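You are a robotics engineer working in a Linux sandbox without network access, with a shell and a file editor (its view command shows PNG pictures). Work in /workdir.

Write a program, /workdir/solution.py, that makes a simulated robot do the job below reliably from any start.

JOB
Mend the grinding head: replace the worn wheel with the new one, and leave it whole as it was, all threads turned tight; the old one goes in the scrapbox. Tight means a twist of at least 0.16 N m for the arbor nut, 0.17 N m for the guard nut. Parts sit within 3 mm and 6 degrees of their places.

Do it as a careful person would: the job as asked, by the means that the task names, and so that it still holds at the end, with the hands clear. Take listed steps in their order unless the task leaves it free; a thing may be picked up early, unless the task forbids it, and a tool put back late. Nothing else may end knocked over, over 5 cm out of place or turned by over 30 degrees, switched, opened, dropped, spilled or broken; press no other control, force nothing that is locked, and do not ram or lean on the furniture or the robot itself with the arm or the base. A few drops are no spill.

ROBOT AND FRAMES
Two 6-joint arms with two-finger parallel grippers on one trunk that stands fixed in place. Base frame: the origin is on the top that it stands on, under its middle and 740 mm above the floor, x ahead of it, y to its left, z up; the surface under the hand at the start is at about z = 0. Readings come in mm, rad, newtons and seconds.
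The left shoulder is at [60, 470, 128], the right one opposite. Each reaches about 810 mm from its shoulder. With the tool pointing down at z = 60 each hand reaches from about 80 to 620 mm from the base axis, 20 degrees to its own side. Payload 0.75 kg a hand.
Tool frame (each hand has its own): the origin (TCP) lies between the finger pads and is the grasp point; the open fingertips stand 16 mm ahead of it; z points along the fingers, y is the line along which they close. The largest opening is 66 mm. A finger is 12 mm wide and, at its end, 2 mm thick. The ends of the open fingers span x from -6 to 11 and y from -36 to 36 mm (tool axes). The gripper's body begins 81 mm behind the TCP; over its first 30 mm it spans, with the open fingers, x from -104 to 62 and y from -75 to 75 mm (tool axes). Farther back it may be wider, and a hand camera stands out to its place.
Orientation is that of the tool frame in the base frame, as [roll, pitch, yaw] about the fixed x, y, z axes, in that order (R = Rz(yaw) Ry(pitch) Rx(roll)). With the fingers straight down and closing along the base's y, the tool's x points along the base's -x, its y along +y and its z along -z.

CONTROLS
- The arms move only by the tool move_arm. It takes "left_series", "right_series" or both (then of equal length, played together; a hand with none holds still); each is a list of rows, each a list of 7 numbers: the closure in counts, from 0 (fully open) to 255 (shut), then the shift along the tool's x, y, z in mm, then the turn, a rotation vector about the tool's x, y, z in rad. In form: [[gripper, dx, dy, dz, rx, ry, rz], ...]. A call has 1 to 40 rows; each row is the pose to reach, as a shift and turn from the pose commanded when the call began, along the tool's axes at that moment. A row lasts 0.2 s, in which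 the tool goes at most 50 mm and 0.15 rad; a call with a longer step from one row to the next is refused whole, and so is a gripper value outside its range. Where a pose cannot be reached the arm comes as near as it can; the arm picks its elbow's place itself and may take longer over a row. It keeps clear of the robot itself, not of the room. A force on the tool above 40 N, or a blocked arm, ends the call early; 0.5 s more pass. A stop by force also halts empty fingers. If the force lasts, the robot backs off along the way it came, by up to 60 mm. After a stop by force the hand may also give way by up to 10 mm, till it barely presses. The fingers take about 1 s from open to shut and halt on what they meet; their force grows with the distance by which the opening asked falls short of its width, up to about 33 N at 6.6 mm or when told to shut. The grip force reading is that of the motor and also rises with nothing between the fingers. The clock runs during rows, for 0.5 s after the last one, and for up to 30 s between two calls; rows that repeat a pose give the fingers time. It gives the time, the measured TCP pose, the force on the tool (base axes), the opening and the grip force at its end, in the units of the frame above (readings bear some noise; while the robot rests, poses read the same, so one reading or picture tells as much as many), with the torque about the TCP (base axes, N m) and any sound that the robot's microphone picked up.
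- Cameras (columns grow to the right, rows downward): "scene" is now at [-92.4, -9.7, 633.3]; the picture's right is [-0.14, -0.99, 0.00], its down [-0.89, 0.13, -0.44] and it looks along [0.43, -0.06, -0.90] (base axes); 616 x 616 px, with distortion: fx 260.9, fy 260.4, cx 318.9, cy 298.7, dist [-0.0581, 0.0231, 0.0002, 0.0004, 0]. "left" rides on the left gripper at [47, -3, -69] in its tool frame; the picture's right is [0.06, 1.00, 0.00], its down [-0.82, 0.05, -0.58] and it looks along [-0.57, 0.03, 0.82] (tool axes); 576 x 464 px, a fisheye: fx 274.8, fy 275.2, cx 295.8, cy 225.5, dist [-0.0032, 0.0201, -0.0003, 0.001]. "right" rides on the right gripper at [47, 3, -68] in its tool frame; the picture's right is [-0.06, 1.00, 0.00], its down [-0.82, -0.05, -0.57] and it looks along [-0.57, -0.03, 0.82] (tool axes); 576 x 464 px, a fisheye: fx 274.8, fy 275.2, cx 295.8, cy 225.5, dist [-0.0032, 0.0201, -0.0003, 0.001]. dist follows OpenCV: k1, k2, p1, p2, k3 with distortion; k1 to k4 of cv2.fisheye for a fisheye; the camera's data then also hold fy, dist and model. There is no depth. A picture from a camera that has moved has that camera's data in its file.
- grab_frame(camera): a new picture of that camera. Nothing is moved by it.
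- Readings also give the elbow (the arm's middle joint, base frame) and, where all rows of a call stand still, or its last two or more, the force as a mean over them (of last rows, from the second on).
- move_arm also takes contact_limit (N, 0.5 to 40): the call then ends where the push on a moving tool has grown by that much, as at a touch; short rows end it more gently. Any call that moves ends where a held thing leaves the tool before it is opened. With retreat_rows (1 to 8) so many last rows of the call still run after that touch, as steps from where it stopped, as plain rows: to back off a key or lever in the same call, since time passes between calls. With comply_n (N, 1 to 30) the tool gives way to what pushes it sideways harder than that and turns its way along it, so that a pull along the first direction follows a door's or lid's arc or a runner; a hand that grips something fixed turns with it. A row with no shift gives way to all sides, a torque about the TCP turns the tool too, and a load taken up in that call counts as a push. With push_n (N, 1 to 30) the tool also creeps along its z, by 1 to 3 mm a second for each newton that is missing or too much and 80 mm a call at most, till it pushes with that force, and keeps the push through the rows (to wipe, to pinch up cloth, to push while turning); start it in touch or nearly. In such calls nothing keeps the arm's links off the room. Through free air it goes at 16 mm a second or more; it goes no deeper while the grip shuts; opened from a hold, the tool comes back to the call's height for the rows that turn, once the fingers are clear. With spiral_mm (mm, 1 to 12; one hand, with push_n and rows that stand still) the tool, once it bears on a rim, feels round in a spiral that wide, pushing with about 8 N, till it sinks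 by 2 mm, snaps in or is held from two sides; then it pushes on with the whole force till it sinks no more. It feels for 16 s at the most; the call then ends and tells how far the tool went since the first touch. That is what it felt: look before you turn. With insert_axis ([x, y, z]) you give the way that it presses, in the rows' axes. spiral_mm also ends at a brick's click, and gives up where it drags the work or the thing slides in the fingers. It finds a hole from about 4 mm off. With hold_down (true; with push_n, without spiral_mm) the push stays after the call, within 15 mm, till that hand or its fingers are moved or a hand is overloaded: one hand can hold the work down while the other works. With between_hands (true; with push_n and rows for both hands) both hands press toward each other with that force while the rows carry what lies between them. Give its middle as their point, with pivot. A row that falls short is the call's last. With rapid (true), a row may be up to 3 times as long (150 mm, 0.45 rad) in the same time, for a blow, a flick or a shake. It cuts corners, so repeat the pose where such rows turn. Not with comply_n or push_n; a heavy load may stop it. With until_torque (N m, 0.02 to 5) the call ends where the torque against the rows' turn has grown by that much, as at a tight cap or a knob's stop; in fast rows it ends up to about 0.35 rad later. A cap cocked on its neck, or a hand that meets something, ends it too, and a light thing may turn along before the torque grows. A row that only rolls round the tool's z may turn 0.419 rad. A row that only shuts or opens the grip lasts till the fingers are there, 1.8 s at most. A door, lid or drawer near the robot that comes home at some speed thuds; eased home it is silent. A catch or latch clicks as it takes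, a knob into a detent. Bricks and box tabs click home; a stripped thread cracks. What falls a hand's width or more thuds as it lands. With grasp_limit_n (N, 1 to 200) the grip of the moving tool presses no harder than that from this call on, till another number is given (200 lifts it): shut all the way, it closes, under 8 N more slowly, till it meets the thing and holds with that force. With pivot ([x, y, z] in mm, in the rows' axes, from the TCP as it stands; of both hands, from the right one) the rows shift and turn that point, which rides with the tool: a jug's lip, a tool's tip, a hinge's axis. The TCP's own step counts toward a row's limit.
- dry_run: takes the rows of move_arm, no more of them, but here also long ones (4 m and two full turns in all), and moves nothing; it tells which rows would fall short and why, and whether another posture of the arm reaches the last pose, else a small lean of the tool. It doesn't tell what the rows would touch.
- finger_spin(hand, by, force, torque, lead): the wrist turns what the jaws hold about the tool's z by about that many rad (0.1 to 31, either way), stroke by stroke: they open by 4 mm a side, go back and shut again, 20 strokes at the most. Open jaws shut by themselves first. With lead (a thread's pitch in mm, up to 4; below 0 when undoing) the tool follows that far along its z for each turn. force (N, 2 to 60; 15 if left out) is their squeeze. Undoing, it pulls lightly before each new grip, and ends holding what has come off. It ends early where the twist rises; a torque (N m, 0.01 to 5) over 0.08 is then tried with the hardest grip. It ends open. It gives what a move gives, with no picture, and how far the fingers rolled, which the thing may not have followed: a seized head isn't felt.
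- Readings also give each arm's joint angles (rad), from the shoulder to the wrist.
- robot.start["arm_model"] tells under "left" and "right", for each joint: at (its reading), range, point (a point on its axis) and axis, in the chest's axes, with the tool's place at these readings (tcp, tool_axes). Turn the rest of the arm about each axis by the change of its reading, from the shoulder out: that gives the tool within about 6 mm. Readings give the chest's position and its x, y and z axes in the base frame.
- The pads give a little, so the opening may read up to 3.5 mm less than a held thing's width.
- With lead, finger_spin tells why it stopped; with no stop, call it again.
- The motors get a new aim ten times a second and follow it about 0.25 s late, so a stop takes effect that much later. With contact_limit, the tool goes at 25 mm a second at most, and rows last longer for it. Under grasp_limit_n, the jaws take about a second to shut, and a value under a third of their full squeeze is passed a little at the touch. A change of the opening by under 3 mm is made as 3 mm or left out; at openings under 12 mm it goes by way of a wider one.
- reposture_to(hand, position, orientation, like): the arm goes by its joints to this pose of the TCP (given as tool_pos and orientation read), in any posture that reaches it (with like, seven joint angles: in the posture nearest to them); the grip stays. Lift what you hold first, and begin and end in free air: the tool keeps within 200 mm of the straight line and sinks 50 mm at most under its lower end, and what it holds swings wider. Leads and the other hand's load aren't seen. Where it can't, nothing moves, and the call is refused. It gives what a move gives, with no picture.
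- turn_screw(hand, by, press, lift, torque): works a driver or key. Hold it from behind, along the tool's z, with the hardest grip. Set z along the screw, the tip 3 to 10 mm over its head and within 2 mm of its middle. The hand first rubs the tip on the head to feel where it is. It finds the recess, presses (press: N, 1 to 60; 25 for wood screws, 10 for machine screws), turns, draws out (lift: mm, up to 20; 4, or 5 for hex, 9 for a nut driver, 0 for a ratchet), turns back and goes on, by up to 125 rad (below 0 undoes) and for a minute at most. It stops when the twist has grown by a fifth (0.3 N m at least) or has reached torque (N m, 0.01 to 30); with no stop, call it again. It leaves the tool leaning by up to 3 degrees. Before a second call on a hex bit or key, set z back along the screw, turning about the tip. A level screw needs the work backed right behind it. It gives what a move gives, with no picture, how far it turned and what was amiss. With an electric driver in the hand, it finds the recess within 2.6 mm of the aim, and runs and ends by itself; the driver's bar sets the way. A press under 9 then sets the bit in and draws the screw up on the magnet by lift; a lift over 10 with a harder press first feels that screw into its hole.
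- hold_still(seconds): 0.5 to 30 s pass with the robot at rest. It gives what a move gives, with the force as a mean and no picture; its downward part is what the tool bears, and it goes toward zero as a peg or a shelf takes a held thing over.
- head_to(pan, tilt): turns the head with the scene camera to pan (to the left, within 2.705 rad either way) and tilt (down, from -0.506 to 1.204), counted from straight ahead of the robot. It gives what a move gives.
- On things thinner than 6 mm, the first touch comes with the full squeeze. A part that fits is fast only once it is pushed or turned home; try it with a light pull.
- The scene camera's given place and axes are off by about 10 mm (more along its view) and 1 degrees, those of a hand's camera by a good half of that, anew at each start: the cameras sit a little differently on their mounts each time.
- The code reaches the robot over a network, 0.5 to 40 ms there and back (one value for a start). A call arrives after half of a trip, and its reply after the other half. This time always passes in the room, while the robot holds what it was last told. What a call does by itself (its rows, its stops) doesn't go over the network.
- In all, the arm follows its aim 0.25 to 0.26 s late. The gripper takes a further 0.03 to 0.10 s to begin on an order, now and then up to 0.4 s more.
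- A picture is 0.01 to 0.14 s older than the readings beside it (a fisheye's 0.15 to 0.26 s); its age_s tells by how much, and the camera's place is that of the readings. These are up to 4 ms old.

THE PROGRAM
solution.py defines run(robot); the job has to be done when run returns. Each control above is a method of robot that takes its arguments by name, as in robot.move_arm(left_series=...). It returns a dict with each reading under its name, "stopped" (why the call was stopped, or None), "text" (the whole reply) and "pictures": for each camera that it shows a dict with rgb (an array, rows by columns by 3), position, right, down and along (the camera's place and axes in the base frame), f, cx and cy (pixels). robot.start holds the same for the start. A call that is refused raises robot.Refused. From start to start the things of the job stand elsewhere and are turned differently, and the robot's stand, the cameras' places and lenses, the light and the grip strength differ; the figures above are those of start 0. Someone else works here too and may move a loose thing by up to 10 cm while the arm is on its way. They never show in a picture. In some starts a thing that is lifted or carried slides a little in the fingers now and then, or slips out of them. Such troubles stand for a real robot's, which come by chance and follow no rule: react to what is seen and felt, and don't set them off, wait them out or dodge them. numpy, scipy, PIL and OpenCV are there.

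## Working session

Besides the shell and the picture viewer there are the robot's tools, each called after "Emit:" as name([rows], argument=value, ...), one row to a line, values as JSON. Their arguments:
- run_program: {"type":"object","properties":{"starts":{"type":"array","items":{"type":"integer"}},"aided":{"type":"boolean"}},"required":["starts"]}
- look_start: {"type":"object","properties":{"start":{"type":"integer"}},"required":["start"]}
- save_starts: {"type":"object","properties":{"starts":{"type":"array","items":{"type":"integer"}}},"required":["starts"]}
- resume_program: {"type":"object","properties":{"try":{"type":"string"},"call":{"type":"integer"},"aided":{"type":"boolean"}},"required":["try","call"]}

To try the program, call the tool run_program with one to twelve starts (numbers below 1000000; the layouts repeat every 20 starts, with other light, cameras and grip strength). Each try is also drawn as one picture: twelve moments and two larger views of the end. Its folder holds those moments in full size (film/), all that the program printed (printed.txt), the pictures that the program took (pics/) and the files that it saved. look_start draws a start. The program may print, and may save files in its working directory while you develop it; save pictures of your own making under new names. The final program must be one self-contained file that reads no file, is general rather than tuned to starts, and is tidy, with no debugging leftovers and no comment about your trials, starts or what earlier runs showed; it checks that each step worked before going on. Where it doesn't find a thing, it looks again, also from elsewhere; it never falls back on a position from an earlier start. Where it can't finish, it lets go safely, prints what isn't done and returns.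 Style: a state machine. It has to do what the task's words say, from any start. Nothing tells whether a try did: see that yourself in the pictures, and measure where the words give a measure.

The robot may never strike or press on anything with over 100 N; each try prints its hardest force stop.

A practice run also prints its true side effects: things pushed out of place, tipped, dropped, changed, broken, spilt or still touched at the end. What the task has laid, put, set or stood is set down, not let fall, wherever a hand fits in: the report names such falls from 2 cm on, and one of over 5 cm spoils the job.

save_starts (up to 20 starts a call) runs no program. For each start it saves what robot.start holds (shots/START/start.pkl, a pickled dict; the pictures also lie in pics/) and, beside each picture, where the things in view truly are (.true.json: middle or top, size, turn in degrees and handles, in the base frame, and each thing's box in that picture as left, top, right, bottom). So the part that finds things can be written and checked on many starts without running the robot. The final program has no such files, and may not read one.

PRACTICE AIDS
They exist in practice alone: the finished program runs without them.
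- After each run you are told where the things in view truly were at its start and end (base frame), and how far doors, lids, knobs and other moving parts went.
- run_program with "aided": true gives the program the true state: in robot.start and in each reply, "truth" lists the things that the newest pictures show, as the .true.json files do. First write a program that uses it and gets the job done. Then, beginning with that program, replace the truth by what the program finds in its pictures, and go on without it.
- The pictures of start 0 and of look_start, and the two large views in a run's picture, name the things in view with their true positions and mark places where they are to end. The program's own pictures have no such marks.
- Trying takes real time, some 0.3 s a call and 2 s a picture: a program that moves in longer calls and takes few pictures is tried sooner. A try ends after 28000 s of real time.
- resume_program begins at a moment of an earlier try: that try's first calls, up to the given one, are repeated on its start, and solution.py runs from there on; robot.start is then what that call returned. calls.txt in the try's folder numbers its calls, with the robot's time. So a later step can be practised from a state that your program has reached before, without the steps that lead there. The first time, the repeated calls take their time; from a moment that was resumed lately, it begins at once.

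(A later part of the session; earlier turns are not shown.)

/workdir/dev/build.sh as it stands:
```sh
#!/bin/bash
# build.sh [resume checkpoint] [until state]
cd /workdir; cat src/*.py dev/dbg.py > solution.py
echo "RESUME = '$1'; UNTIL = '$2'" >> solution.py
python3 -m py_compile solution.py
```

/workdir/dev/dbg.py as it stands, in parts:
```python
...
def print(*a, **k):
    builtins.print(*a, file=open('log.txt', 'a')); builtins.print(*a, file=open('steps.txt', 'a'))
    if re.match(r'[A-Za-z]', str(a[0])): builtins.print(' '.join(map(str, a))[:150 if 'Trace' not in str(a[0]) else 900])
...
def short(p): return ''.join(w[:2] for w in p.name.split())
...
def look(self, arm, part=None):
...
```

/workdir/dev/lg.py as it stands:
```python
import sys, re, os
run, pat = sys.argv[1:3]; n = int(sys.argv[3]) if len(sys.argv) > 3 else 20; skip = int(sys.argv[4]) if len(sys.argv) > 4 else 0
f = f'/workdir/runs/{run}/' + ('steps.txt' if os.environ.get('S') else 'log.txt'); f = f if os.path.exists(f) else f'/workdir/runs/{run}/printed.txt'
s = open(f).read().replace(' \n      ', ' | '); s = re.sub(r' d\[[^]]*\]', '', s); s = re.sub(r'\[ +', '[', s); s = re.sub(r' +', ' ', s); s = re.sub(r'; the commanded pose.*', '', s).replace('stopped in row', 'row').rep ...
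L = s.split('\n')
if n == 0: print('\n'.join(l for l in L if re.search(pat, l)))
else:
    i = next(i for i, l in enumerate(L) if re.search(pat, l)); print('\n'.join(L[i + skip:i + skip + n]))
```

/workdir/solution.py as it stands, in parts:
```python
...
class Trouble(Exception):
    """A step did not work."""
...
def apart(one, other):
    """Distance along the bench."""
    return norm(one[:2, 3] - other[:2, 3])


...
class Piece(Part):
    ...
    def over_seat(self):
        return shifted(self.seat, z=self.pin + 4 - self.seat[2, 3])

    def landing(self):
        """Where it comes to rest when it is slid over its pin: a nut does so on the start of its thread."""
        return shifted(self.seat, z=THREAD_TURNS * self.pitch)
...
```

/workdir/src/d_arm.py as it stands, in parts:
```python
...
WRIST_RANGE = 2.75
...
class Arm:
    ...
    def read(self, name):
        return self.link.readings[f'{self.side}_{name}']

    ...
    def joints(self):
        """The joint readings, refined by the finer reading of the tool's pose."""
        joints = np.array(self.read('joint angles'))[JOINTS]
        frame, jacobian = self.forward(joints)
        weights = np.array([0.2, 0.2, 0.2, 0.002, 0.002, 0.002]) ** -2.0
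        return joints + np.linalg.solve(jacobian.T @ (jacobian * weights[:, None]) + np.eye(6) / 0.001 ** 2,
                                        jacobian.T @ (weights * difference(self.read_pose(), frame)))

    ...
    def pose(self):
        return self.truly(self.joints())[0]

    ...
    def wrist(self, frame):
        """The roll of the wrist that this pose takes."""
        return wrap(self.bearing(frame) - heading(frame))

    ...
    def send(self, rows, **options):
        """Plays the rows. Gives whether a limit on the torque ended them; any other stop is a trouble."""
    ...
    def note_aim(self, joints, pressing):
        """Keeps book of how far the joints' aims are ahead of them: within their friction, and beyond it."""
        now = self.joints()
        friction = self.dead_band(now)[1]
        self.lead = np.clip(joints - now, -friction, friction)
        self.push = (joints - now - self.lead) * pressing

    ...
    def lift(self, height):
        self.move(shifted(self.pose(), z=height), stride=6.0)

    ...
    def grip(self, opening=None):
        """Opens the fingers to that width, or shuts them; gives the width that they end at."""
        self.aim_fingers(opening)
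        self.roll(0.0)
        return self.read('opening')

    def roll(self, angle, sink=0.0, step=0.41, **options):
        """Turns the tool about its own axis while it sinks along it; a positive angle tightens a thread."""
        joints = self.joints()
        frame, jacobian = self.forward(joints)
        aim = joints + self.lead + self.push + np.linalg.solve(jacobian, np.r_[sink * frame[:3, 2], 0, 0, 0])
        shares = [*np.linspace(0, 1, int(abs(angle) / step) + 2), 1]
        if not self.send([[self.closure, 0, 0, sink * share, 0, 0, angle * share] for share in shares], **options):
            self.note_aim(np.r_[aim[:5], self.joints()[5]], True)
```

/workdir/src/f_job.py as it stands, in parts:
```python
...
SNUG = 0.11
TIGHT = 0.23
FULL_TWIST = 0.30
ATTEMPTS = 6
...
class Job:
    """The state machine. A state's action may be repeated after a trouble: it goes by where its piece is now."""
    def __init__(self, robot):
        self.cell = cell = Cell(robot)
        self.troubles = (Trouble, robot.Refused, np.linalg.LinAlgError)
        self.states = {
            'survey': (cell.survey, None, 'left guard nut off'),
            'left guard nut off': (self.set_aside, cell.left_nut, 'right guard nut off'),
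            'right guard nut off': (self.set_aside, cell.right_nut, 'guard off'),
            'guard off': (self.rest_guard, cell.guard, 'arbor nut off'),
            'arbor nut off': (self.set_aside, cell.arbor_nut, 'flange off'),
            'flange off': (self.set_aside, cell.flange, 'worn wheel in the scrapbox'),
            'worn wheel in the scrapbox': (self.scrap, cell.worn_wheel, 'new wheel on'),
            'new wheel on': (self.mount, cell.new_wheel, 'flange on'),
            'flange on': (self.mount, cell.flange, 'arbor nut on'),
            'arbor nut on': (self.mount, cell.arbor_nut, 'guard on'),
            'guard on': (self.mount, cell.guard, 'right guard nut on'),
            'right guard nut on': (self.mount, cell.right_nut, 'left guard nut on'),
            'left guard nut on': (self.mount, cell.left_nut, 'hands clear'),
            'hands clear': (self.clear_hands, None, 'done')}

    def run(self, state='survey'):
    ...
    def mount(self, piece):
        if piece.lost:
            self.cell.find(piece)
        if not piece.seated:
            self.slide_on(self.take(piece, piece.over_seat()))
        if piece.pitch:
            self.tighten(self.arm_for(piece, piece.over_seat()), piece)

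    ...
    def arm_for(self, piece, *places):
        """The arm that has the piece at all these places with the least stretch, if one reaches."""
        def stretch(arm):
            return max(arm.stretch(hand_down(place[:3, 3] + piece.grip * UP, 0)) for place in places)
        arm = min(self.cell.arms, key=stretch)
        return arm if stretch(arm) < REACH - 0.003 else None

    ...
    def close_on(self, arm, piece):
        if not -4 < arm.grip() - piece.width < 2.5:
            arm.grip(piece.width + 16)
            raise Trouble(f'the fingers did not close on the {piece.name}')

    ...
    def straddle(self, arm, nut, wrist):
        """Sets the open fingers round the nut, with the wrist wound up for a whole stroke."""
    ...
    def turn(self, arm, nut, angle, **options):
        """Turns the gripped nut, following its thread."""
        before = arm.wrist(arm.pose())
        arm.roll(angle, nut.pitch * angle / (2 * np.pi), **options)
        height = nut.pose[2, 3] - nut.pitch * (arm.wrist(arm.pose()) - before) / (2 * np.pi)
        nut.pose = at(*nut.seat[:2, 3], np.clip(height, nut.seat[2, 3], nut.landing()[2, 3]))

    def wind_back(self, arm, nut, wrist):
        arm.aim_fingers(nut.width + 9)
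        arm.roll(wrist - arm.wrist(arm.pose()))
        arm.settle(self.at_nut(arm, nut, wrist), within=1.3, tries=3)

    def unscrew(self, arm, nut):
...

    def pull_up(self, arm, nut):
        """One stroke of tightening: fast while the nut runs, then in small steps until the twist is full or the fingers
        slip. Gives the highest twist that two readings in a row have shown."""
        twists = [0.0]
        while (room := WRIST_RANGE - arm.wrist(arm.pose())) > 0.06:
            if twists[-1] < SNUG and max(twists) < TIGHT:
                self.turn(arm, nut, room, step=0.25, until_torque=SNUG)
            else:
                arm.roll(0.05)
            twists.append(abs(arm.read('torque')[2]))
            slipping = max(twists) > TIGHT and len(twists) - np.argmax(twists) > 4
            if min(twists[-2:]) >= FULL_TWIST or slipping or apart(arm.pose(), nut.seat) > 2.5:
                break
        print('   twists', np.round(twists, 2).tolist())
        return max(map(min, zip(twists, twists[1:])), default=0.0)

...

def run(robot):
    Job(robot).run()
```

```bash
cd /workdir; python3 dev/lg.py 018_start9 'twists.*0\.[1-9]|^loosen|^==' 0 | cut -c1-150
```

```text
== arbor nut on c429 t707.4 real0 cpu1
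 twists [0.0, 0.31, 0.29, 0.36, 0.42]
 twists [0.0, 0.17, 0.48, 0.47]
loosen arnu 0.01:0.2 0.05:0.18 0.09:0.1 0.11:0.15 0.13:0.22 0.19:0.31 0.26:0.31 0.34:0.29 0.41:0.2 0.49:0.19 0.56:0.11
 twists [0.0, 0.17, 0.16, 0.17, 0.24, 0.28, 0.29, 0.31, 0.32]
 twists [0.0, 0.14, 0.46, 0.53]
== guard on c562 t950.8 real243 cpu7
== right guard nut on c589 t986.5 real283 cpu9
 twists [0.0, 0.37, 0.15, 0.22, 0.26, 0.34]
 twists [0.0, 0.32, 0.12]
 twists [0.0, 0.35]
 twists [0.0, 0.26, 0.18, 0.27, 0.32, 0.35]
loosen rigunu 0.01:0.31 0.04:0.28 0.08:0.23 0.11:0.2 0.14:0.1 0.22:0.05 0.29:0.07 0.36:0.01 0.43:0.05 0.50:0.06 0.57:0.01
 twists [0.0, 0.29, 0.14, 0.24, 0.22, 0.26]
 twists [0.0, 0.33, 0.18, 0.22, 0.31, 0.34]
 twists [0.0, 0.22]
 twists [0.0, 0.3, 0.2, 0.27, 0.33, 0.39]
== left guard nut on c758 t1282.3 real584 cpu18
 twists [0.0, 0.11, 0.09, 0.35, 0.16, 0.25, 0.35, 0.43]
 twists [0.0, 0.31, 0.16, 0.23, 0.3, 0.45]
loosen rigunu 0.02:0.12 0.05:0.09 0.08:0.06 0.11:0.09 0.15:0.08 0.22:0.04 0.29:0.01 0.36:-0.03 0.43:0.03 0.50:0.04 0.57:0.07
 twists [0.0, 0.16, 0.23, 0.22, 0.28, 0.31, 0.32]
 twists [0.0, 0.13, 0.15, 0.1, 0.35, 0.11, 0.18, 0.2, 0.29]
 twists [0.0, 0.36]
 twists [0.0, 0.26]
 twists [0.0, 0.27]
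 twists [0.0, 0.23]
 twists [0.0, 0.15, 0.35, 0.33]
loosen legunu 0.01:0.23 0.04:0.32 0.06:0.32 0.09:0.37 0.12:0.36 0.19:0.29 0.27:0.19 0.35:0.14 0.43:0.06 0.49:0.05 0.57:0.05
 twists [0.0, 0.19, 0.2, 0.19, 0.18, 0.29, 0.31, 0.38]
 twists [0.0, 0.36, 0.22, 0.28, 0.35, 0.46]
loosen rigunu 0.01:0.21 0.05:0.15 0.08:0.18 0.10:0.12 0.14:0.11 0.20:0.21 0.26:0.31 0.33:0.28 0.41:0.27 0.48:0.16 0.55:0.11
== hands clear c1011 t1673.3 real996 cpu31
```

```bash
cd /workdir; S=1 python3 dev/lg.py 018_start9 '0.13, 0.15, 0.1, 0.35, 0.11' 44 -12 | grep -v STOPPED | sed 's/, 0.0\b//g; s/{.until_torque.: 0.11}/UT/; s/ t1[0-9.]*//; s/ g3.*//; s/ g0.*//' | cut -c1-130
```

```text
 c889 3r [255.0] -> R[-0.4 -73.7 133.4] w-2.75 tilt0.3 F[0.5, 0.3, 3.5] M0.0 o22.8
 c890 3r [255.0, 1.0] -> R[-0.4 -73.7 133.4] w-2.75 tilt0.3 F[1.5, 0.5, 3.8] M0.01 o22.8
 c891 25r [255.0, 0.88, 5.5] UT -> R[-0.5 -73.7 132.9] w-2.73 tilt0.3 F[1.0, 3.0, 6.4] M-0.13 o22.7
 c892 3r [255.0, 0.05] -> R[-0.5 -73.7 132.9] w-2.71 tilt0.3 F[0.7, 3.4, 2.1] M0.15 o22.6
 c893 3r [255.0, 0.05] -> R[-0.2 -73.6 132.9] w-2.65 tilt0.3 F[2.0, 2.8, -0.1] M0.1 o22.3
 c894 24r [255.0, 0.86, 5.4] UT -> R[0.6 -73.5 132.8] w-2.45 tilt0.5 F[2.8, 4.4, 5.3] M-0.35 o22.6
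 c895 3r [255.0, 0.05] -> R[0.7 -73.4 132.8] w-2.45 tilt0.6 F[0.8, 0.4, -3.3] M0.11 o22.4
 c896 3r [255.0, 0.05] -> R[0.7 -73.5 132.8] w-2.41 tilt0.5 F[1.6, 2.1, 2.5] M0.18 o22.3
 c897 3r [255.0, 0.05] -> R[0.2 -73.7 132.8] w-2.36 tilt0.4 F[1.0, 2.6, 3.3] M0.2 o22.2
 c898 3r [255.0, 0.05] -> R[0.4 -73.6 132.8] w-2.31 tilt0.5 F[1.6, 2.7, 4.8] M0.29 o22.3
 twists [0.0, 0.13, 0.15, 0.1, 0.35, 0.11, 0.18, 0.2, 0.29]
 c899 4r [126.0, -0.44] -> R[-0.3 -73.1 132.8] w-2.72 tilt0.5 F[-0.5, -1.0, -1.4] M-0.02 o33.2
 c900 2r [126.0, 0.75, 0.05, -1.86, -0.0, -0.03] -> R[-0.7 -73.4 135.4] w-2.75 tilt0.3 F[0.0, 0.7, 0.7] M-0.01 o33.2
 c901 2r [126.0, 0.16, 1.21, 4.85, -0.0, -0.0, 0.01] -> R[0.2 -72.6 135.3] w-2.75 tilt0.6 F[0.8, 0.8, 1.0] M-0.03 o33.2
 c902 2r [126.0, -1.34, 0.26, 4.78, -0.0, -0.01, -0.0] -> R[0.7 -73.6 131.8] w-2.75 tilt0.5 F[0.9, 1.6, 1.0] M-0.01 o33.2
 c903 3r [255.0] -> R[0.2 -73.3 131.8] w-2.75 tilt0.5 F[0.5, 4.3, 7.9] M0.04 o22.6
 c904 25r [255.0, 0.88, 5.5] UT -> R[2.8 -70.7 132.] w-2.72 tilt1.5 F[6.2, 10.0, -3.2] M-0.36 o22.0
 twists [0.0, 0.36]
 c905 3r [126.0, -0.03] -> R[0.4 -73.2 131.7] w-2.78 tilt0.5 F[0.4, -0.5, -1.0] M-0.01 o33.9
 c906 2r [126.0, -1.88, -1.16, -4.5, -0.0, -0.01, 0.03] -> R[-2. -75.4 135.2] w-2.75 tilt0.4 F[-2.6, -5.0, -1.9] M0.02 o33.9
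 c907 2r [126.0, 1.83, 1.6, 6.09, -0.0] -> R[-0.7 -72.8 135.1] w-2.75 tilt0.5 F[-0.2, 0.9, 1.7] M0.02 o33.9
 c908 2r [126.0, -0.43, 1.24, 4.6, -0.0, -0.01] -> R[0.2 -73.2 132.9] w-2.75 tilt0.5 F[0.8, 2.3, 1.6] M-0.01 o33.9
 c909 3r [255.0] -> R[0.1 -73.1 132.7] w-2.75 tilt0.5 F[0.3, 0.6, 5.2] M0.12 o22.6
 c910 24r [255.0, 0.87, 5.5] UT -> R[2.5 -71. 132.7] w-2.72 tilt1.4 F[4.2, 9.6, 2.5] M-0.26 o22.0
 twists [0.0, 0.26]
 c911 3r [126.0, -0.03] -> R[0.5 -73.7 132.6] w-2.77 tilt0.4 F[-0.4, 0.2, 0.7] M0.02 o33.0
 c912 2r [126.0, -3.09, 0.42, -1.1, -0.02, 0.02] -> R[-1.6 -76. 132.9] w-2.75 tilt0.5 F[-0.6, -1.5, -0.5] M0.01 o33.0
 c913 2r [126.0, 1.98, 0.04, 3.31, -0.0, 0.01] -> R[-1.7 -75.9 133.] w-2.75 tilt0.5 F[-1.2, -2.3, -0.4] M0.02 o33.0
 c914 2r [126.0, 2.34, -0.79, 2.46, -0.0, 0.01, -0.01] -> R[0.5 -73.3 132.9] w-2.75 tilt0.5 F[-1.1, -2.9, -0.4] M-0.05 o33.0
 c915 3r [255.0] -> R[0.3 -72.7 132.9] w-2.75 tilt0.6 F[-2.6, -6.2, 1.8] M0.06 o22.4
 c916 24r [255.0, 0.88, 5.5] UT -> R[2.7 -70.9 133.] w-2.72 tilt1.4 F[4.6, 10.4, 1.5] M-0.27 o21.9
 twists [0.0, 0.27]
 c917 3r [126.0, -0.03] -> R[1.3 -72.6 133.] w-2.77 tilt0.8 F[0.2, -0.5, -0.6] M-0.02 o33.8
 c918 2r [126.0, -4.21, 0.58, 0.4, -0.02, 0.02] -> R[-2.2 -76.5 132.9] w-2.76 tilt0.7 F[-1.8, -2.6, 0.1] M0.04 o33.8
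 c919 2r [126.0, 3.55, 0.34, 2.4, 0.01, 0.01] -> R[-0.2 -73.5 132.9] w-2.75 tilt0.3 F[0.9, -0.1, 0.7] M0.02 o33.8
 c920 2r [126.0, -0.45, -0.32, 2.36, -0.0, -0.0, -0.0] -> R[1.1 -73.1 132.8] w-2.75 tilt0.6 F[0.0, 1.0, 1.4] M0.01 o33.8
 c921 3r [255.0] -> R[0.2 -72.8 132.6] w-2.74 tilt0.5 F[0.1, 1.4, 1.7] M-0.01 o22.4
 c922 24r [255.0, 0.87, 5.49] UT -> R[2.1 -71. 132.6] w-2.72 tilt1.2 F[3.6, 7.2, 2.3] M-0.23 o22.1
```

```bash
cd /workdir; python3 - <<'E'
p='src/f_job.py'; s=open(p).read()
a=s.index('    def pull_up('); b=s.index('def run(robot)')
s=s[:a]+'''    def run_down(self, arm, nut):
        """Turns the gripped nut down, stroke by stroke, until it resists."""
        for stroke in range(12):
            if stroke < 2:
                arm.roll(0.0, sink=1.0)
            if self.turn(arm, nut, WRIST_RANGE - arm.wrist(arm.pose()), step=0.25, until_torque=SNUG):
                return
            self.wind_back(arm, nut, -WRIST_RANGE)
            self.close_on(arm, nut)
        raise Trouble(f'the {nut.name} does not go down')

    def pull_up(self, arm, nut):
        """Turns the gripped nut in small steps until the twist is full, the fingers slip, or it proves to be loose.

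        Gives the highest twist that two readings in a row have shown.
        """
        twists = [0.0]
        while len(twists) < 20 and arm.wrist(arm.pose()) < WRIST_RANGE + 0.1:
            arm.roll(0.05)
            twists.append(abs(arm.read('torque')[2]))
            loose = len(twists) > 6 and max(twists) < SNUG
            slipping = max(twists) > TIGHT and len(twists) - np.argmax(twists) > 3 or apart(arm.pose(), nut.seat) > 3
            if min(twists[-2:]) >= FULL_TWIST or loose or slipping:
                break
        print('   twists', np.round(twists, 2).tolist())
        return max(map(min, zip(twists, twists[1:])), default=0.0)

    def tighten(self, nut):
        """Screws the nut down until it has held the twist in two grips."""
        arm = self.arm_for(nut, nut.over_seat())
        self.straddle(arm, nut, -WRIST_RANGE)
        self.close_on(arm, nut)
        loose, held = nut.pose[2, 3] > nut.seat[2, 3] + 2.5, 0
        for _ in range(12):
            if loose:
                self.run_down(arm, nut)
            twist_held = self.pull_up(arm, nut)
            loose, held = twist_held < SNUG, held + (twist_held >= TIGHT)
            if held == 2:
                break
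            self.wind_back(arm, nut, -WRIST_RANGE)
            self.close_on(arm, nut)
        else:
            raise Trouble(f'the {nut.name} does not get tight')
        arm.grip(nut.width + 9)
        arm.lift(nut.top + 8)
        if self.cell.look(arm, nut) and nut.pose[2, 3] > nut.seat[2, 3] + 2.5:
            self.unscrew(arm, nut)
            raise Trouble(f'the {nut.name} was jammed on its thread')
        nut.pose = nut.seat


'''+s[b:]
s=s.replace("self.tighten(self.arm_for(piece, piece.over_seat()), piece)","self.tighten(piece)")
s=s.replace('''        """Turns the gripped nut, following its thread."""
        before = arm.wrist(arm.pose())
        arm.roll(angle, nut.pitch * angle / (2 * np.pi), **options)
''','''        """Turns the gripped nut, following its thread. Gives whether a limit on the torque ended that."""
        before = arm.wrist(arm.pose())
        resisted = arm.roll(angle, nut.pitch * angle / (2 * np.pi), **options)
''')
s=s.replace('''np.clip(height, nut.seat[2, 3], nut.landing()[2, 3]))
''','''np.clip(height, nut.seat[2, 3], nut.landing()[2, 3]))
        return resisted
''')
s=s.replace("""            'left guard nut on': (self.mount, cell.left_nut, 'hands clear'),
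""","""            'left guard nut on': (self.mount, cell.left_nut, 'right guard nut tightened again'),
            # The guard settles under the second nut, and that slackens the first.
            'right guard nut tightened again': (self.mount, cell.right_nut, 'left guard nut tightened again'),
            'left guard nut tightened again': (self.mount, cell.left_nut, 'hands clear'),
""")
s=s.replace("TIGHT = 0.23\nFULL_TWIST = 0.30","TIGHT = 0.25\nFULL_TWIST = 0.34")
open(p,'w').write(s)
p='src/d_arm.py'; s=open(p).read()
s=s.replace('''        if not self.send([[self.closure, 0, 0, sink * share, 0, 0, angle * share] for share in shares], **options):
            self.note_aim(np.r_[aim[:5], self.joints()[5]], True)
''','''        stopped = self.send([[self.closure, 0, 0, sink * share, 0, 0, angle * share] for share in shares], **options)
        if not stopped:
            self.note_aim(np.r_[aim[:5], self.joints()[5]], True)
        return stopped
''')
open(p,'w').write(s)
E
cat > dev/x7.py <<'E'

def probe(self, nut):
    arm = self.arm_for(nut, nut.over_seat())
    self.straddle(arm, nut, 0.5); self.close_on(arm, nut); out = []; w0 = arm.wrist(arm.pose())
    for k in range(11):
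        arm.roll(-0.04 if k < 5 else -0.08); out.append(f"{-100 * arm.read('torque')[2]:.0f}")
    print('loosen', short(nut), *out)
    arm.grip(nut.width + 9); arm.lift(nut.top + 8)
_clear = Job.clear_hands
def clear(self):
    if self.cell.left_nut.seated and self.cell.new_wheel.seated:
        probe(self, self.cell.left_nut); probe(self, self.cell.right_nut)
    _clear(self)
Job.clear_hands = clear
E
sed -i 's/if re.match(r.\[A-Za-z\]., str(a\[0\])): builtins.print/if re.match(r"[A-Za-z]", str(a[0])): builtins.print/' dev/dbg.py
bash dev/build.sh; cat dev/x7.py >> solution.py
```

```text
(no output)
```

Emit:
run_program(starts=[0,1,2,5,6,10,11,12,15,16,17,18], aided=true)

```text
start 0: the program ran to its end; ended at 537 s after 281 calls; force stops 0; side effects: none; picture: runs/019_start0/film.png
truly, at the start (base frame, mm): wheel guard middle [255.0, 65.0, 90.0], turned -90.0 degrees; new wheel middle [133.0, -8.0, 10.0], turned 102.0 degrees; guard nut middle [255.0, 139.0, 118.0], turned -90.0 degrees; guard nut middle [255.0, -9.0, 118.0], turned -90.0 degrees; worn wheel middle [255.0, 65.0, 55.0], turned -90.0 degrees; scrapbox top [221.0, -203.0, 4.0], turned -104.0 degrees; guard rest middle [341.0, 315.0, 42.0], turned -90.0 degrees; guard board middle [305.0, 315.0, 9.0], turned -90.0 degrees; scrapbox middle [221.0, -203.0, 18.0], turned -104.0 degrees; wheel change leaflet middle [560.0, 46.0, 133.0], turned -91.0 degrees
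truly, at the end (base frame, mm): wheel guard middle [342.0, 314.0, 59.0], turned -90.0 degrees; new wheel middle [133.0, -8.0, 10.0], turned 102.0 degrees; outer flange middle [151.0, 102.0, 6.0], turned 159.0 degrees; arbor nut middle [360.0, 44.0, 8.0], turned -163.0 degrees; guard nut middle [239.0, 237.0, 19.0], turned -94.0 degrees; guard nut middle [347.0, -61.0, 9.0], turned 24.0 degrees; worn wheel middle [255.0, 65.0, 55.0], turned -90.0 degrees; scrapbox top [221.0, -203.0, 4.0], turned -104.0 degrees; guard rest middle [341.0, 315.0, 42.0], turned -90.0 degrees; guard board middle [305.0, 315.0, 9.0], turned -90.0 degrees; scrapbox middle [221.0, -203.0, 18.0], turned -104.0 degrees
worn wheel in the scrapbox: the right arm does not reach that far
the right arm does not reach that far
worn wheel in the scrapbox: the right hand finds no free way
the right arm does not reach that far
worn wheel in the scrapbox: the right hand finds no free way
the right arm does not reach that far
worn wheel in the scrapbox: the right hand finds no free way
the right arm does not reach that far
worn wheel in the scrapbox: the right hand finds no free way
the right arm does not reach that far
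worn wheel in the scrapbox: the right hand finds no free way
the right arm does not reach that far
the right hand finds no free way
Not done: worn wheel in the scrapbox, new wheel on, flange on, arbor nut on, guard on, right guard nut on, left guard nut on, right guard nut tightene
END c281 real691

start 1: the program ran to its end; ended at 1297 s after 738 calls; force stops 0; side effects: none; picture: runs/019_start1/film.png
truly, at the start (base frame, mm): wheel guard middle [255.0, 65.0, 90.0], turned -90.0 degrees; new wheel middle [145.0, -85.0, 10.0], turned -84.0 degrees; guard nut middle [255.0, 139.0, 118.0], turned -90.0 degrees; guard nut middle [255.0, -9.0, 118.0], turned -90.0 degrees; worn wheel middle [255.0, 65.0, 55.0], turned -90.0 degrees; scrapbox top [181.0, -243.0, 4.0], turned -78.0 degrees; guard rest middle [341.0, 315.0, 42.0], turned -90.0 degrees; guard board middle [305.0, 315.0, 9.0], turned -90.0 degrees; scrapbox middle [181.0, -243.0, 18.0], turned -78.0 degrees; wheel change leaflet middle [567.0, -19.0, 133.0], turned -89.0 degrees
truly, at the end (base frame, mm): wheel guard middle [254.0, 66.0, 90.0], turned -90.0 degrees; new wheel middle [255.0, 65.0, 55.0], turned -84.0 degrees; guard nut middle [255.0, 139.0, 119.0], turned -100.0 degrees; guard nut middle [255.0, -9.0, 119.0], turned 149.0 degrees; worn wheel middle [179.0, -247.0, 14.0], turned -30.0 degrees; scrapbox top [181.0, -243.0, 4.0], turned -78.0 degrees; guard rest middle [342.0, 316.0, 42.0], turned -90.0 degrees; guard board middle [306.0, 315.0, 9.0], turned -90.0 degrees; scrapbox middle [181.0, -243.0, 18.0], turned -78.0 degrees
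flange on: the flange does not sit right
loosen legunu 11 9 13 19 24 42 41 28 14 13 7
loosen rigunu 36 30 26 18 16 9 11 3 6 2 4
The new wheel is on, the nuts are tight and the worn wheel is in the scrapbox.
END c738 real1620

start 2: the program ran to its end; ended at 526 s after 270 calls; force stops 0; side effects: none; picture: runs/019_start2/film.png
truly, at the start (base frame, mm): wheel guard middle [255.0, 65.0, 90.0], turned -90.0 degrees; new wheel middle [132.0, 61.0, 10.0], turned -66.0 degrees; guard nut middle [255.0, 139.0, 118.0], turned -90.0 degrees; guard nut middle [255.0, -9.0, 118.0], turned -90.0 degrees; worn wheel middle [255.0, 65.0, 55.0], turned -90.0 degrees; scrapbox top [219.0, -191.0, 4.0], turned 120.0 degrees; guard rest middle [341.0, 315.0, 42.0], turned -90.0 degrees; scrapbox middle [219.0, -191.0, 18.0], turned 120.0 degrees; guard board middle [305.0, 315.0, 9.0], turned -90.0 degrees; wheel change leaflet middle [565.0, -38.0, 133.0], turned -91.0 degrees
truly, at the end (base frame, mm): wheel guard middle [343.0, 314.0, 59.0], turned -90.0 degrees; new wheel middle [132.0, 61.0, 10.0], turned -66.0 degrees; outer flange middle [365.0, 20.0, 6.0], turned -120.0 degrees; arbor nut middle [350.0, 110.0, 8.0], turned -94.0 degrees; guard nut middle [156.0, 168.0, 9.0], turned -126.0 degrees; guard nut middle [352.0, -40.0, 9.0], turned 22.0 degrees; worn wheel middle [255.0, 65.0, 55.0], turned -90.0 degrees; scrapbox top [219.0, -191.0, 4.0], turned 120.0 degrees; guard rest middle [341.0, 315.0, 42.0], turned -90.0 degrees; guard board middle [305.0, 315.0, 9.0], turned -90.0 degrees; scrapbox middle [219.0, -191.0, 18.0], turned 120.0 degrees
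worn wheel in the scrapbox: the worn wheel slipped out of the fingers
the right arm does not reach that far
worn wheel in the scrapbox: there is no room for the hand at the worn wheel
worn wheel in the scrapbox: there is no room for the hand at the worn wheel
worn wheel in the scrapbox: there is no room for the hand at the worn wheel
worn wheel in the scrapbox: there is no room for the hand at the worn wheel
worn wheel in the scrapbox: there is no room for the hand at the worn wheel
Not done: worn wheel in the scrapbox, new wheel on, flange on, arbor nut on, guard on, right guard nut on, left guard nut on, right guard nut tightene
END c270 real701

start 5: the program ran to its end; ended at 1386 s after 809 calls; force stops 0; side effects: none; picture: runs/019_start5/film.png
truly, at the start (base frame, mm): wheel guard middle [255.0, -35.0, 90.0], turned -90.0 degrees; new wheel middle [164.0, -45.0, 10.0], turned 168.0 degrees; guard nut middle [255.0, 39.0, 118.0], turned -90.0 degrees; guard nut middle [255.0, -109.0, 118.0], turned -90.0 degrees; worn wheel middle [255.0, -35.0, 55.0], turned -90.0 degrees; scrapbox top [192.0, -233.0, 4.0], turned 71.0 degrees; guard rest middle [341.0, 215.0, 42.0], turned -90.0 degrees; scrapbox middle [192.0, -233.0, 18.0], turned 71.0 degrees; guard board middle [305.0, 215.0, 9.0], turned -90.0 degrees; wheel change leaflet middle [601.0, -125.0, 133.0], turned -84.0 degrees
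truly, at the end (base frame, mm): wheel guard middle [256.0, -36.0, 90.0], turned -90.0 degrees; new wheel middle [255.0, -35.0, 55.0], turned 128.0 degrees; outer flange middle [255.0, -35.0, 70.0], turned 172.0 degrees; guard nut middle [255.0, 39.0, 119.0], turned -102.0 degrees; guard nut middle [255.0, -109.0, 119.0], turned 55.0 degrees; worn wheel middle [191.0, -233.0, 14.0], turned -108.0 degrees; scrapbox top [192.0, -233.0, 4.0], turned 71.0 degrees; scrapbox middle [192.0, -233.0, 18.0], turned 71.0 degrees; guard rest middle [341.0, 215.0, 42.0], turned -90.0 degrees; guard board middle [305.0, 215.0, 9.0], turned -90.0 degrees
loosen legunu 31 29 27 24 27 13 20 34 33 21 12
loosen rigunu 11 21 29 29 29 15 12 12 2 4 3
The new wheel is on, the nuts are tight and the worn wheel is in the scrapbox.
END c809 real1705

start 6: the program ran to its end; ended at 1475 s after 870 calls; force stops 1, the hardest at 60 N; side effects: none; picture: runs/019_start6/film.png
truly, at the start (base frame, mm): wheel guard middle [255.0, 65.0, 90.0], turned -90.0 degrees; new wheel middle [162.0, -31.0, 10.0], turned -161.0 degrees; guard nut middle [255.0, 139.0, 118.0], turned -90.0 degrees; guard nut middle [255.0, -9.0, 118.0], turned -90.0 degrees; worn wheel middle [255.0, 65.0, 55.0], turned -90.0 degrees; scrapbox top [336.0, -143.0, 4.0], turned -128.0 degrees; guard rest middle [341.0, 315.0, 42.0], turned -90.0 degrees; scrapbox middle [336.0, -143.0, 18.0], turned -128.0 degrees; guard board middle [305.0, 315.0, 9.0], turned -90.0 degrees; wheel change leaflet middle [582.0, 39.0, 133.0], turned -101.0 degrees
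truly, at the end (base frame, mm): wheel guard middle [254.0, 66.0, 90.0], turned -90.0 degrees; new wheel middle [255.0, 65.0, 55.0], turned -130.0 degrees; outer flange middle [255.0, 65.0, 70.0], turned -104.0 degrees; arbor nut middle [255.0, 65.0, 84.0], turned 136.0 degrees; guard nut middle [255.0, 139.0, 119.0], turned 22.0 degrees; guard nut middle [255.0, -9.0, 119.0], turned -149.0 degrees; worn wheel middle [337.0, -144.0, 14.0], turned 4.0 degrees; scrapbox top [336.0, -143.0, 4.0], turned -128.0 degrees; guard rest middle [341.0, 315.0, 42.0], turned -90.0 degrees; guard board middle [305.0, 315.0, 9.0], turned -90.0 degrees; scrapbox middle [336.0, -143.0, 18.0], turned -128.0 degrees
flange off: the flange slipped out of the fingers
new wheel on: the new wheel slipped out of the fingers
right guard nut on: the right arm was stopped: stopped in row 9 (right hand): the force on the tool passed its limit at 60 N (the readings are from af
loosen legunu 23 28 35 38 35 24 18 10 6 6 2
loosen rigunu 16 20 31 30 27 17 11 9 2 5 2
The new wheel is on, the nuts are tight and the worn wheel is in the scrapbox.
END c870 real1763

start 10: the program ran to its end; ended at 1396 s after 818 calls; force stops 0; side effects: none; picture: runs/019_start10/film.png
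truly, at the start (base frame, mm): wheel guard middle [255.0, 65.0, 90.0], turned -90.0 degrees; new wheel middle [371.0, 97.0, 10.0], turned 112.0 degrees; guard nut middle [255.0, 139.0, 118.0], turned -90.0 degrees; guard nut middle [255.0, -9.0, 118.0], turned -90.0 degrees; worn wheel middle [255.0, 65.0, 55.0], turned -90.0 degrees; scrapbox top [332.0, -147.0, 4.0], turned 22.0 degrees; guard rest middle [341.0, 315.0, 42.0], turned -90.0 degrees; scrapbox middle [332.0, -147.0, 18.0], turned 22.0 degrees; guard board middle [305.0, 315.0, 9.0], turned -90.0 degrees; wheel change leaflet middle [562.0, 85.0, 133.0], turned -84.0 degrees
truly, at the end (base frame, mm): wheel guard middle [255.0, 65.0, 90.0], turned -90.0 degrees; new wheel middle [255.0, 65.0, 55.0], turned 62.0 degrees; outer flange middle [255.0, 65.0, 70.0], turned -90.0 degrees; guard nut middle [255.0, 139.0, 119.0], turned -66.0 degrees; guard nut middle [255.0, -9.0, 119.0], turned -61.0 degrees; worn wheel middle [331.0, -146.0, 14.0], turned -78.0 degrees; scrapbox top [332.0, -147.0, 4.0], turned 22.0 degrees; guard rest middle [341.0, 315.0, 42.0], turned -90.0 degrees; guard board middle [305.0, 315.0, 9.0], turned -90.0 degrees; scrapbox middle [332.0, -147.0, 18.0], turned 22.0 degrees
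loosen legunu 30 20 24 16 16 14 33 31 20 14 6
loosen rigunu 22 10 11 1 13 30 25 17 9 5 4
The new wheel is on, the nuts are tight and the worn wheel is in the scrapbox.
END c818 real1665

start 11: the program ran to its end; ended at 1378 s after 784 calls; force stops 0; side effects: none; picture: runs/019_start11/film.png
truly, at the start (base frame, mm): wheel guard middle [255.0, 15.0, 90.0], turned -90.0 degrees; new wheel middle [257.0, -162.0, 10.0], turned -136.0 degrees; guard nut middle [255.0, 89.0, 118.0], turned -90.0 degrees; guard nut middle [255.0, -59.0, 118.0], turned -90.0 degrees; worn wheel middle [255.0, 15.0, 55.0], turned -90.0 degrees; scrapbox top [258.0, -303.0, 4.0], turned -74.0 degrees; wheel change leaflet middle [504.0, -93.0, 133.0], turned -105.0 degrees; guard rest middle [341.0, 265.0, 42.0], turned -90.0 degrees; scrapbox middle [258.0, -303.0, 18.0], turned -74.0 degrees; guard board middle [305.0, 265.0, 9.0], turned -90.0 degrees
truly, at the end (base frame, mm): wheel guard middle [256.0, 15.0, 90.0], turned -90.0 degrees; new wheel middle [255.0, 15.0, 55.0], turned -96.0 degrees; outer flange middle [255.0, 15.0, 70.0], turned -82.0 degrees; arbor nut middle [255.0, 15.0, 84.0], turned -177.0 degrees; guard nut middle [255.0, 89.0, 119.0], turned -131.0 degrees; guard nut middle [255.0, -59.0, 119.0], turned -92.0 degrees; worn wheel middle [261.0, -304.0, 14.0], turned -84.0 degrees; scrapbox top [258.0, -303.0, 4.0], turned -74.0 degrees; guard rest middle [347.0, 267.0, 42.0], turned -89.0 degrees; scrapbox middle [258.0, -303.0, 18.0], turned -74.0 degrees; guard board middle [310.0, 266.0, 9.0], turned -89.0 degrees; wheel change leaflet middle [504.0, -93.0, 133.0], turned -105.0 degrees
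loosen legunu 23 21 16 14 10 21 32 26 18 13 5
loosen rigunu 31 35 31 26 24 9 8 2 4 2 3
The new wheel is on, the nuts are tight and the worn wheel is in the scrapbox.
END c784 real1697

start 12: the program ran to its end; ended at 1377 s after 800 calls; force stops 0; side effects: none; picture: runs/019_start12/film.png
truly, at the start (base frame, mm): wheel guard middle [255.0, 65.0, 90.0], turned -90.0 degrees; new wheel middle [379.0, 134.0, 10.0], turned 66.0 degrees; guard nut middle [255.0, 139.0, 118.0], turned -90.0 degrees; guard nut middle [255.0, -9.0, 118.0], turned -90.0 degrees; worn wheel middle [255.0, 65.0, 55.0], turned -90.0 degrees; scrapbox top [268.0, -215.0, 4.0], turned -115.0 degrees; guard rest middle [341.0, 315.0, 42.0], turned -90.0 degrees; wheel change leaflet middle [549.0, 111.0, 133.0], turned -86.0 degrees; scrapbox middle [268.0, -215.0, 18.0], turned -115.0 degrees; guard board middle [305.0, 315.0, 9.0], turned -90.0 degrees
truly, at the end (base frame, mm): wheel guard middle [254.0, 65.0, 90.0], turned -90.0 degrees; new wheel middle [255.0, 65.0, 55.0], turned 27.0 degrees; outer flange middle [255.0, 65.0, 70.0], turned 160.0 degrees; guard nut middle [255.0, 139.0, 119.0], turned -129.0 degrees; guard nut middle [255.0, -9.0, 119.0], turned 61.0 degrees; worn wheel middle [265.0, -218.0, 14.0], turned 173.0 degrees; scrapbox top [268.0, -215.0, 4.0], turned -115.0 degrees; guard rest middle [341.0, 315.0, 42.0], turned -90.0 degrees; guard board middle [305.0, 315.0, 9.0], turned -90.0 degrees; scrapbox middle [268.0, -215.0, 18.0], turned -115.0 degrees; wheel change leaflet middle [549.0, 111.0, 133.0], turned -86.0 degrees
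loosen legunu 30 34 42 36 31 23 14 9 1 5 5
loosen rigunu 15 9 12 19 25 25 16 8 8 8 3
The new wheel is on, the nuts are tight and the worn wheel is in the scrapbox.
END c800 real1652

start 15: the program ran to its end; ended at 553 s after 294 calls; force stops 0; side effects: none; picture: runs/019_start15/film.png
truly, at the start (base frame, mm): wheel guard middle [205.0, 15.0, 90.0], turned -90.0 degrees; new wheel middle [290.0, -139.0, 10.0], turned -13.0 degrees; guard nut middle [205.0, 89.0, 118.0], turned -90.0 degrees; guard nut middle [205.0, -59.0, 118.0], turned -90.0 degrees; worn wheel middle [205.0, 15.0, 55.0], turned -90.0 degrees; scrapbox top [216.0, -280.0, 4.0], turned -69.0 degrees; guard rest middle [291.0, 265.0, 42.0], turned -90.0 degrees; scrapbox middle [216.0, -280.0, 18.0], turned -69.0 degrees; wheel change leaflet middle [536.0, -67.0, 133.0], turned -83.0 degrees; guard board middle [255.0, 265.0, 9.0], turned -90.0 degrees
truly, at the end (base frame, mm): wheel guard middle [292.0, 266.0, 59.0], turned -90.0 degrees; new wheel middle [290.0, -139.0, 10.0], turned -13.0 degrees; outer flange middle [302.0, -31.0, 6.0], turned -31.0 degrees; arbor nut middle [303.0, 59.0, 8.0], turned 121.0 degrees; guard nut middle [208.0, 194.0, 19.0], turned -91.0 degrees; guard nut middle [125.0, -122.0, 9.0], turned -66.0 degrees; worn wheel middle [363.0, 16.0, 10.0], turned -144.0 degrees; scrapbox top [216.0, -280.0, 4.0], turned -69.0 degrees; guard rest middle [291.0, 265.0, 42.0], turned -90.0 degrees; scrapbox middle [216.0, -280.0, 18.0], turned -69.0 degrees; guard board middle [255.0, 265.0, 9.0], turned -90.0 degrees; wheel change leaflet middle [536.0, -67.0, 133.0], turned -83.0 degrees
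worn wheel in the scrapbox: there is no room for the hand to set the worn wheel down
worn wheel in the scrapbox: there is no room for the hand to set the worn wheel down
worn wheel in the scrapbox: there is no room for the hand to set the worn wheel down
worn wheel in the scrapbox: there is no room for the hand to set the worn wheel down
worn wheel in the scrapbox: there is no room for the hand to set the worn wheel down
worn wheel in the scrapbox: there is no room for the hand to set the worn wheel down
Not done: worn wheel in the scrapbox, new wheel on, flange on, arbor nut on, guard on, right guard nut on, left guard nut on, right guard nut tightene
END c294 real729

start 16: the program ran to its end; ended at 165 s after 68 calls; force stops 0; side effects: none; picture: runs/019_start16/film.png
truly, at the start (base frame, mm): wheel guard middle [255.0, 65.0, 90.0], turned -90.0 degrees; new wheel middle [372.0, 33.0, 10.0], turned -177.0 degrees; guard nut middle [255.0, 139.0, 118.0], turned -90.0 degrees; guard nut middle [255.0, -9.0, 118.0], turned -90.0 degrees; worn wheel middle [255.0, 65.0, 55.0], turned -90.0 degrees; scrapbox top [144.0, -143.0, 4.0], turned 53.0 degrees; guard rest middle [341.0, 315.0, 42.0], turned -90.0 degrees; scrapbox middle [144.0, -143.0, 18.0], turned 53.0 degrees; wheel change leaflet middle [540.0, 71.0, 133.0], turned -90.0 degrees; guard board middle [305.0, 315.0, 9.0], turned -90.0 degrees
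truly, at the end (base frame, mm): wheel guard middle [255.0, 65.0, 90.0], turned -90.0 degrees; new wheel middle [372.0, 33.0, 10.0], turned -177.0 degrees; guard nut middle [255.0, 139.0, 125.0], turned -97.0 degrees; guard nut middle [255.0, -9.0, 118.0], turned -90.0 degrees; worn wheel middle [255.0, 65.0, 55.0], turned -90.0 degrees; scrapbox top [144.0, -143.0, 4.0], turned 53.0 degrees; guard rest middle [341.0, 315.0, 42.0], turned -90.0 degrees; guard board middle [305.0, 315.0, 9.0], turned -90.0 degrees; scrapbox middle [144.0, -143.0, 18.0], turned 53.0 degrees
left guard nut off: there is no room for the hand to set the left guard nut down
left guard nut off: there is no room for the hand to set the left guard nut down
left guard nut off: there is no room for the hand to set the left guard nut down
left guard nut off: there is no room for the hand to set the left guard nut down
left guard nut off: there is no room for the hand to set the left guard nut down
left guard nut off: there is no room for the hand to set the left guard nut down
there is no room for the hand to set the left guard nut down
Not done: left guard nut off, right guard nut off, guard off, arbor nut off, flange off, worn wheel in the scrapbox, new wheel on, flange on, arbor nu
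END c68 real285

start 17: the program ran to its end; ended at 163 s after 63 calls; force stops 0; side effects: none; picture: runs/019_start17/film.png
truly, at the start (base frame, mm): wheel guard middle [255.0, 65.0, 90.0], turned -90.0 degrees; new wheel middle [340.0, -1.0, 10.0], turned -178.0 degrees; guard nut middle [255.0, 139.0, 118.0], turned -90.0 degrees; guard nut middle [255.0, -9.0, 118.0], turned -90.0 degrees; worn wheel middle [255.0, 65.0, 55.0], turned -90.0 degrees; scrapbox top [281.0, -230.0, 4.0], turned -89.0 degrees; guard rest middle [341.0, 315.0, 42.0], turned -90.0 degrees; scrapbox middle [281.0, -230.0, 18.0], turned -89.0 degrees; wheel change leaflet middle [519.0, -51.0, 133.0], turned -79.0 degrees; guard board middle [305.0, 315.0, 9.0], turned -90.0 degrees
truly, at the end (base frame, mm): wheel guard middle [255.0, 65.0, 90.0], turned -90.0 degrees; new wheel middle [340.0, -1.0, 10.0], turned -178.0 degrees; outer flange middle [255.0, 65.0, 70.0], turned -90.0 degrees; guard nut middle [255.0, 139.0, 124.0], turned -97.0 degrees; guard nut middle [255.0, -9.0, 118.0], turned -90.0 degrees; worn wheel middle [255.0, 65.0, 55.0], turned -90.0 degrees; scrapbox top [281.0, -230.0, 4.0], turned -89.0 degrees; guard rest middle [341.0, 315.0, 42.0], turned -90.0 degrees; guard board middle [305.0, 315.0, 9.0], turned -90.0 degrees; scrapbox middle [281.0, -230.0, 18.0], turned -89.0 degrees
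left guard nut off: there is no room for the hand to set the left guard nut down
left guard nut off: there is no room for the hand to set the left guard nut down
left guard nut off: there is no room for the hand to set the left guard nut down
left guard nut off: there is no room for the hand to set the left guard nut down
left guard nut off: there is no room for the hand to set the left guard nut down
left guard nut off: there is no room for the hand to set the left guard nut down
there is no room for the hand to set the left guard nut down
Not done: left guard nut off, right guard nut off, guard off, arbor nut off, flange off, worn wheel in the scrapbox, new wheel on, flange on, arbor nu
END c63 real302

start 18: the program ran to its end; ended at 171 s after 65 calls; force stops 0; side effects: none; picture: runs/019_start18/film.png
truly, at the start (base frame, mm): wheel guard middle [255.0, 15.0, 90.0], turned -90.0 degrees; new wheel middle [139.0, -56.0, 10.0], turned -94.0 degrees; guard nut middle [255.0, 89.0, 118.0], turned -90.0 degrees; guard nut middle [255.0, -59.0, 118.0], turned -90.0 degrees; worn wheel middle [255.0, 15.0, 55.0], turned -90.0 degrees; scrapbox top [299.0, -226.0, 4.0], turned 66.0 degrees; guard rest middle [341.0, 265.0, 42.0], turned -90.0 degrees; scrapbox middle [299.0, -226.0, 18.0], turned 66.0 degrees; guard board middle [305.0, 265.0, 9.0], turned -90.0 degrees; wheel change leaflet middle [576.0, -79.0, 133.0], turned -89.0 degrees
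truly, at the end (base frame, mm): wheel guard middle [255.0, 15.0, 90.0], turned -90.0 degrees; new wheel middle [139.0, -56.0, 10.0], turned -94.0 degrees; outer flange middle [255.0, 15.0, 70.0], turned -90.0 degrees; guard nut middle [186.0, 53.0, 9.0], turned -146.0 degrees; guard nut middle [255.0, -59.0, 118.0], turned -90.0 degrees; worn wheel middle [255.0, 15.0, 55.0], turned -90.0 degrees; scrapbox top [299.0, -226.0, 4.0], turned 66.0 degrees; guard rest middle [341.0, 265.0, 42.0], turned -90.0 degrees; guard board middle [305.0, 265.0, 9.0], turned -90.0 degrees; scrapbox middle [299.0, -226.0, 18.0], turned 66.0 degrees
left guard nut off: the left guard nut slipped out of the fingers
left guard nut off: there is no room for the hand at the left guard nut
left guard nut off: there is no room for the hand at the left guard nut
left guard nut off: there is no room for the hand at the left guard nut
left guard nut off: there is no room for the hand at the left guard nut
left guard nut off: there is no room for the hand at the left guard nut
Not done: left guard nut off, right guard nut off, guard off, arbor nut off, flange off, worn wheel in the scrapbox, new wheel on, flange on, arbor nu
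END c65 real301
```

```bash
cd /workdir; cat > dev/v.sh <<'E'
#!/bin/bash
# v.sh RUN pattern N [skip]: compact log view
python3 /workdir/dev/lg.py "$@" | grep -v "STOPPED.*torque" | sed 's/anch\([0-9.]*\)\/[0-9]* /a\1 /; s/, 0.0\b//g; s/{.until_torque.: 0.11}/UT/; s/ t[0-9][0-9.]* / /; s/ g[0-9.]* *$//; s/ tilt0 *$//; s/\.\([] ]\)/\1/g' | cut -c1-${W:-210}
E
chmod +x dev/v.sh; dev/v.sh 019_start16 '== left' 6; S=1 dev/v.sh 019_start16 ' c5[0-9] ' 12; dev/v.sh 019_start17 '== left' 6; dev/v.sh 019_start18 '== left' 12
```

```text
== left guard nut off c7 real106 cpu20
 look1 c9 L[8.5 105.8 182.1] yaw-3 tilt2.6 F[0.6, 0.1, 1.4] o66.0 a0.85 
 look2 c11 L[-0.8 79.3 175.6] yaw-52 tilt0.2 F[0.3, -0.7, 1.7] o66.0 a0.80 
 look3 c14 L[-2.6 73.1 152.3] yaw143 tilt0.7 F[0.8, 0.6, 1.8] o40.0 a0.77 | legunu 43/58 [-0.2 74 109.3 -0.4 -0.7 -0] te[0.3 0 0.6]
 look4 c17 L[0.1 75.7 131.5] yaw143 tilt0.4 F[0.4, -0.2, 2.8] o40.0 a0.62 | legunu 44/62 [-0.3 73.9 109.5 -0.9 -1.5 0] te[0.5 0 0.3]
 look5 c55 L[-0.9 76.8 144.6] yaw98 tilt0.4 F[1.2, 0.1, -2.8] o22.3 a0.85 | legunu 42/42 [1.2 0 15 0.4 0.9 0] te[-0.1 0.2 0.3]
 c50 3r [255.0] -> L[-0.6 74.4 131.3] w2.75 tilt0.5 F[1.8, -3.1, -1.4] M0.04 o22.3
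 c51 16r [255.0, -0.88, -5.5] -> L[-0.2 75.3 131.5] w-2.75 tilt0.4 F[1.0, -3.5, -0.5] M-0.02 o22.3
 c52 2r [255.0, 0.59, -0.1, -0.01, -0.0, -0.0] -> L[-0.2 75.2 131.7] w-2.75 tilt0.4 F[1.8, -4.0, 0.2] M-0.01 o22.3
 c53 3r [255.0, 2.09, -0.46, -7.98, 0.01] -> L[-0.2 75.7 136.6] w-2.75 tilt0.5 F[0.7, -2.5, -1.0] M-0.02 o22.3
 c54 3r [255.0, -0.03, 0.08, -9.81, -0.0, -0.0, -0.0] -> L[-0.9 77 145] w-2.75 tilt0.5 F[1.2, 0.1, -2.8] M0.01 o22.3
 look5 c55 L[-0.9 76.8 144.6] yaw98 tilt0.4 F[1.2, 0.1, -2.8] o22.3 a0.85 | legunu 42/42 [1.2 0 15 0.4 0.9 0] te[-0.1 0.2 0.3]
left guard nut off: there is no room for the hand to set the left guard nut down
 c56 4r [255.0, 0.45, 0.39, -16.75, -0.0] -> L[-0.7 76.5 160.7] w-2.75 tilt0.4 F[-0.2, 0.9, -3.6] M-0.01 o22.3
== left guard nut off c56 real253 cpu29
left guard nut off: there is no room for the hand to set the left guard nut down
== left guard nut off c56 real254 cpu30
left guard nut off: there is no room for the hand to set the left guard nut down
== left guard nut off c7 real124 cpu21
 look1 c9 L[-21.7 109.3 181.1] yaw1 tilt3.7 F[-0.1, 0.4, 1.3] o66.0 a0.80 
 look2 c11 L[-1.2 80.4 176.1] yaw-51 tilt0.6 F[0.2, -1.2, 1.1] o66.0 a0.82 
 look3 c14 L[0.1 74.9 152] yaw144 tilt0.8 F[-0.2, -0.9, 1.1] o40.0 a0.75 | legunu 38/58 [-0.1 74 109.6 -0.4 -0.6 -0] te[0.2 -0.1 0.2]
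 look4 c16 L[-0.6 74.6 131] yaw144 tilt0.2 F[1.0, 0.2, 1.7] o40.0 a0.69 | legunu 41/63 [-0.4 74.1 109.2 -0.6 -1.6 0] te[0.6 -0.2 0.6]
 look5 c50 L[-0.7 73.9 146.6] yaw100 tilt0.3 F[1.2, 0.4, -2.6] o22.4 a0.87 | legunu 41/45 [-0.9 0 16.4 0.1 0.8 0] te[-0.1 0 0.7]
== left guard nut off c7 real126 cpu22
 look1 c9 L[23.4 95.4 179.7] yaw-4 tilt4.4 F[0.6, -0.8, 2.9] o65.9 a0.85 
 look2 c11 L[0 81.1 177.1] yaw-51 tilt0.8 F[-1.7, 4.6, -2.1] o65.9 a0.75 
 look3 c14 L[-1.2 73 152.2] yaw140 tilt0.6 F[0.4, -0.4, 1.4] o39.9 a0.68 | legunu 48/61 [-0.1 74.2 109.5 -0.6 -0.4 -0] te[0.1 -0.3 0.4]
 look4 c17 L[0.7 73.3 132.4] yaw140 tilt0.2 F[0.5, 1.2] o39.9 a0.64 | legunu 44/62 [-0.1 74 109.1 -1.3 -1.2 0] te[0.3 -0.2 0.8]
 look5 c56 L[-1 76.8 146.8] yaw96 tilt0.2 F[0.5, 0.4, -4.7] o22.9 a0.84 | legunu 40/43 [0.9 0.1 17.7 -0.1 0 -0] te[0 0.1 0.8]
 look6 c58 L[-0.9 76.6 149.2] yaw96 tilt0.3 F[0.7, 0.6, -3.2] o22.9 a0.86 | legunu 39/43 [0.9 0.1 17.7 -0.1 0 -0] te[-0.2 0.3 0.4]
 STOPPED 59 row 15 (left hand): the held thing left the tool
left guard nut off: the left guard nut slipped out of the fingers
== left guard nut off c61 real288 cpu33
 look7 c63 L[-100.3 94 181.5] yaw0 tilt1.0 F[-0.3, 4.2, -1.8] o65.9 a0.70 | legunu 49/61 [-69.8 38.9 0 0 0 -0] te[0.8 -0.9 0.9] tilt180 
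left guard nut off: there is no room for the hand at the left guard nut
```

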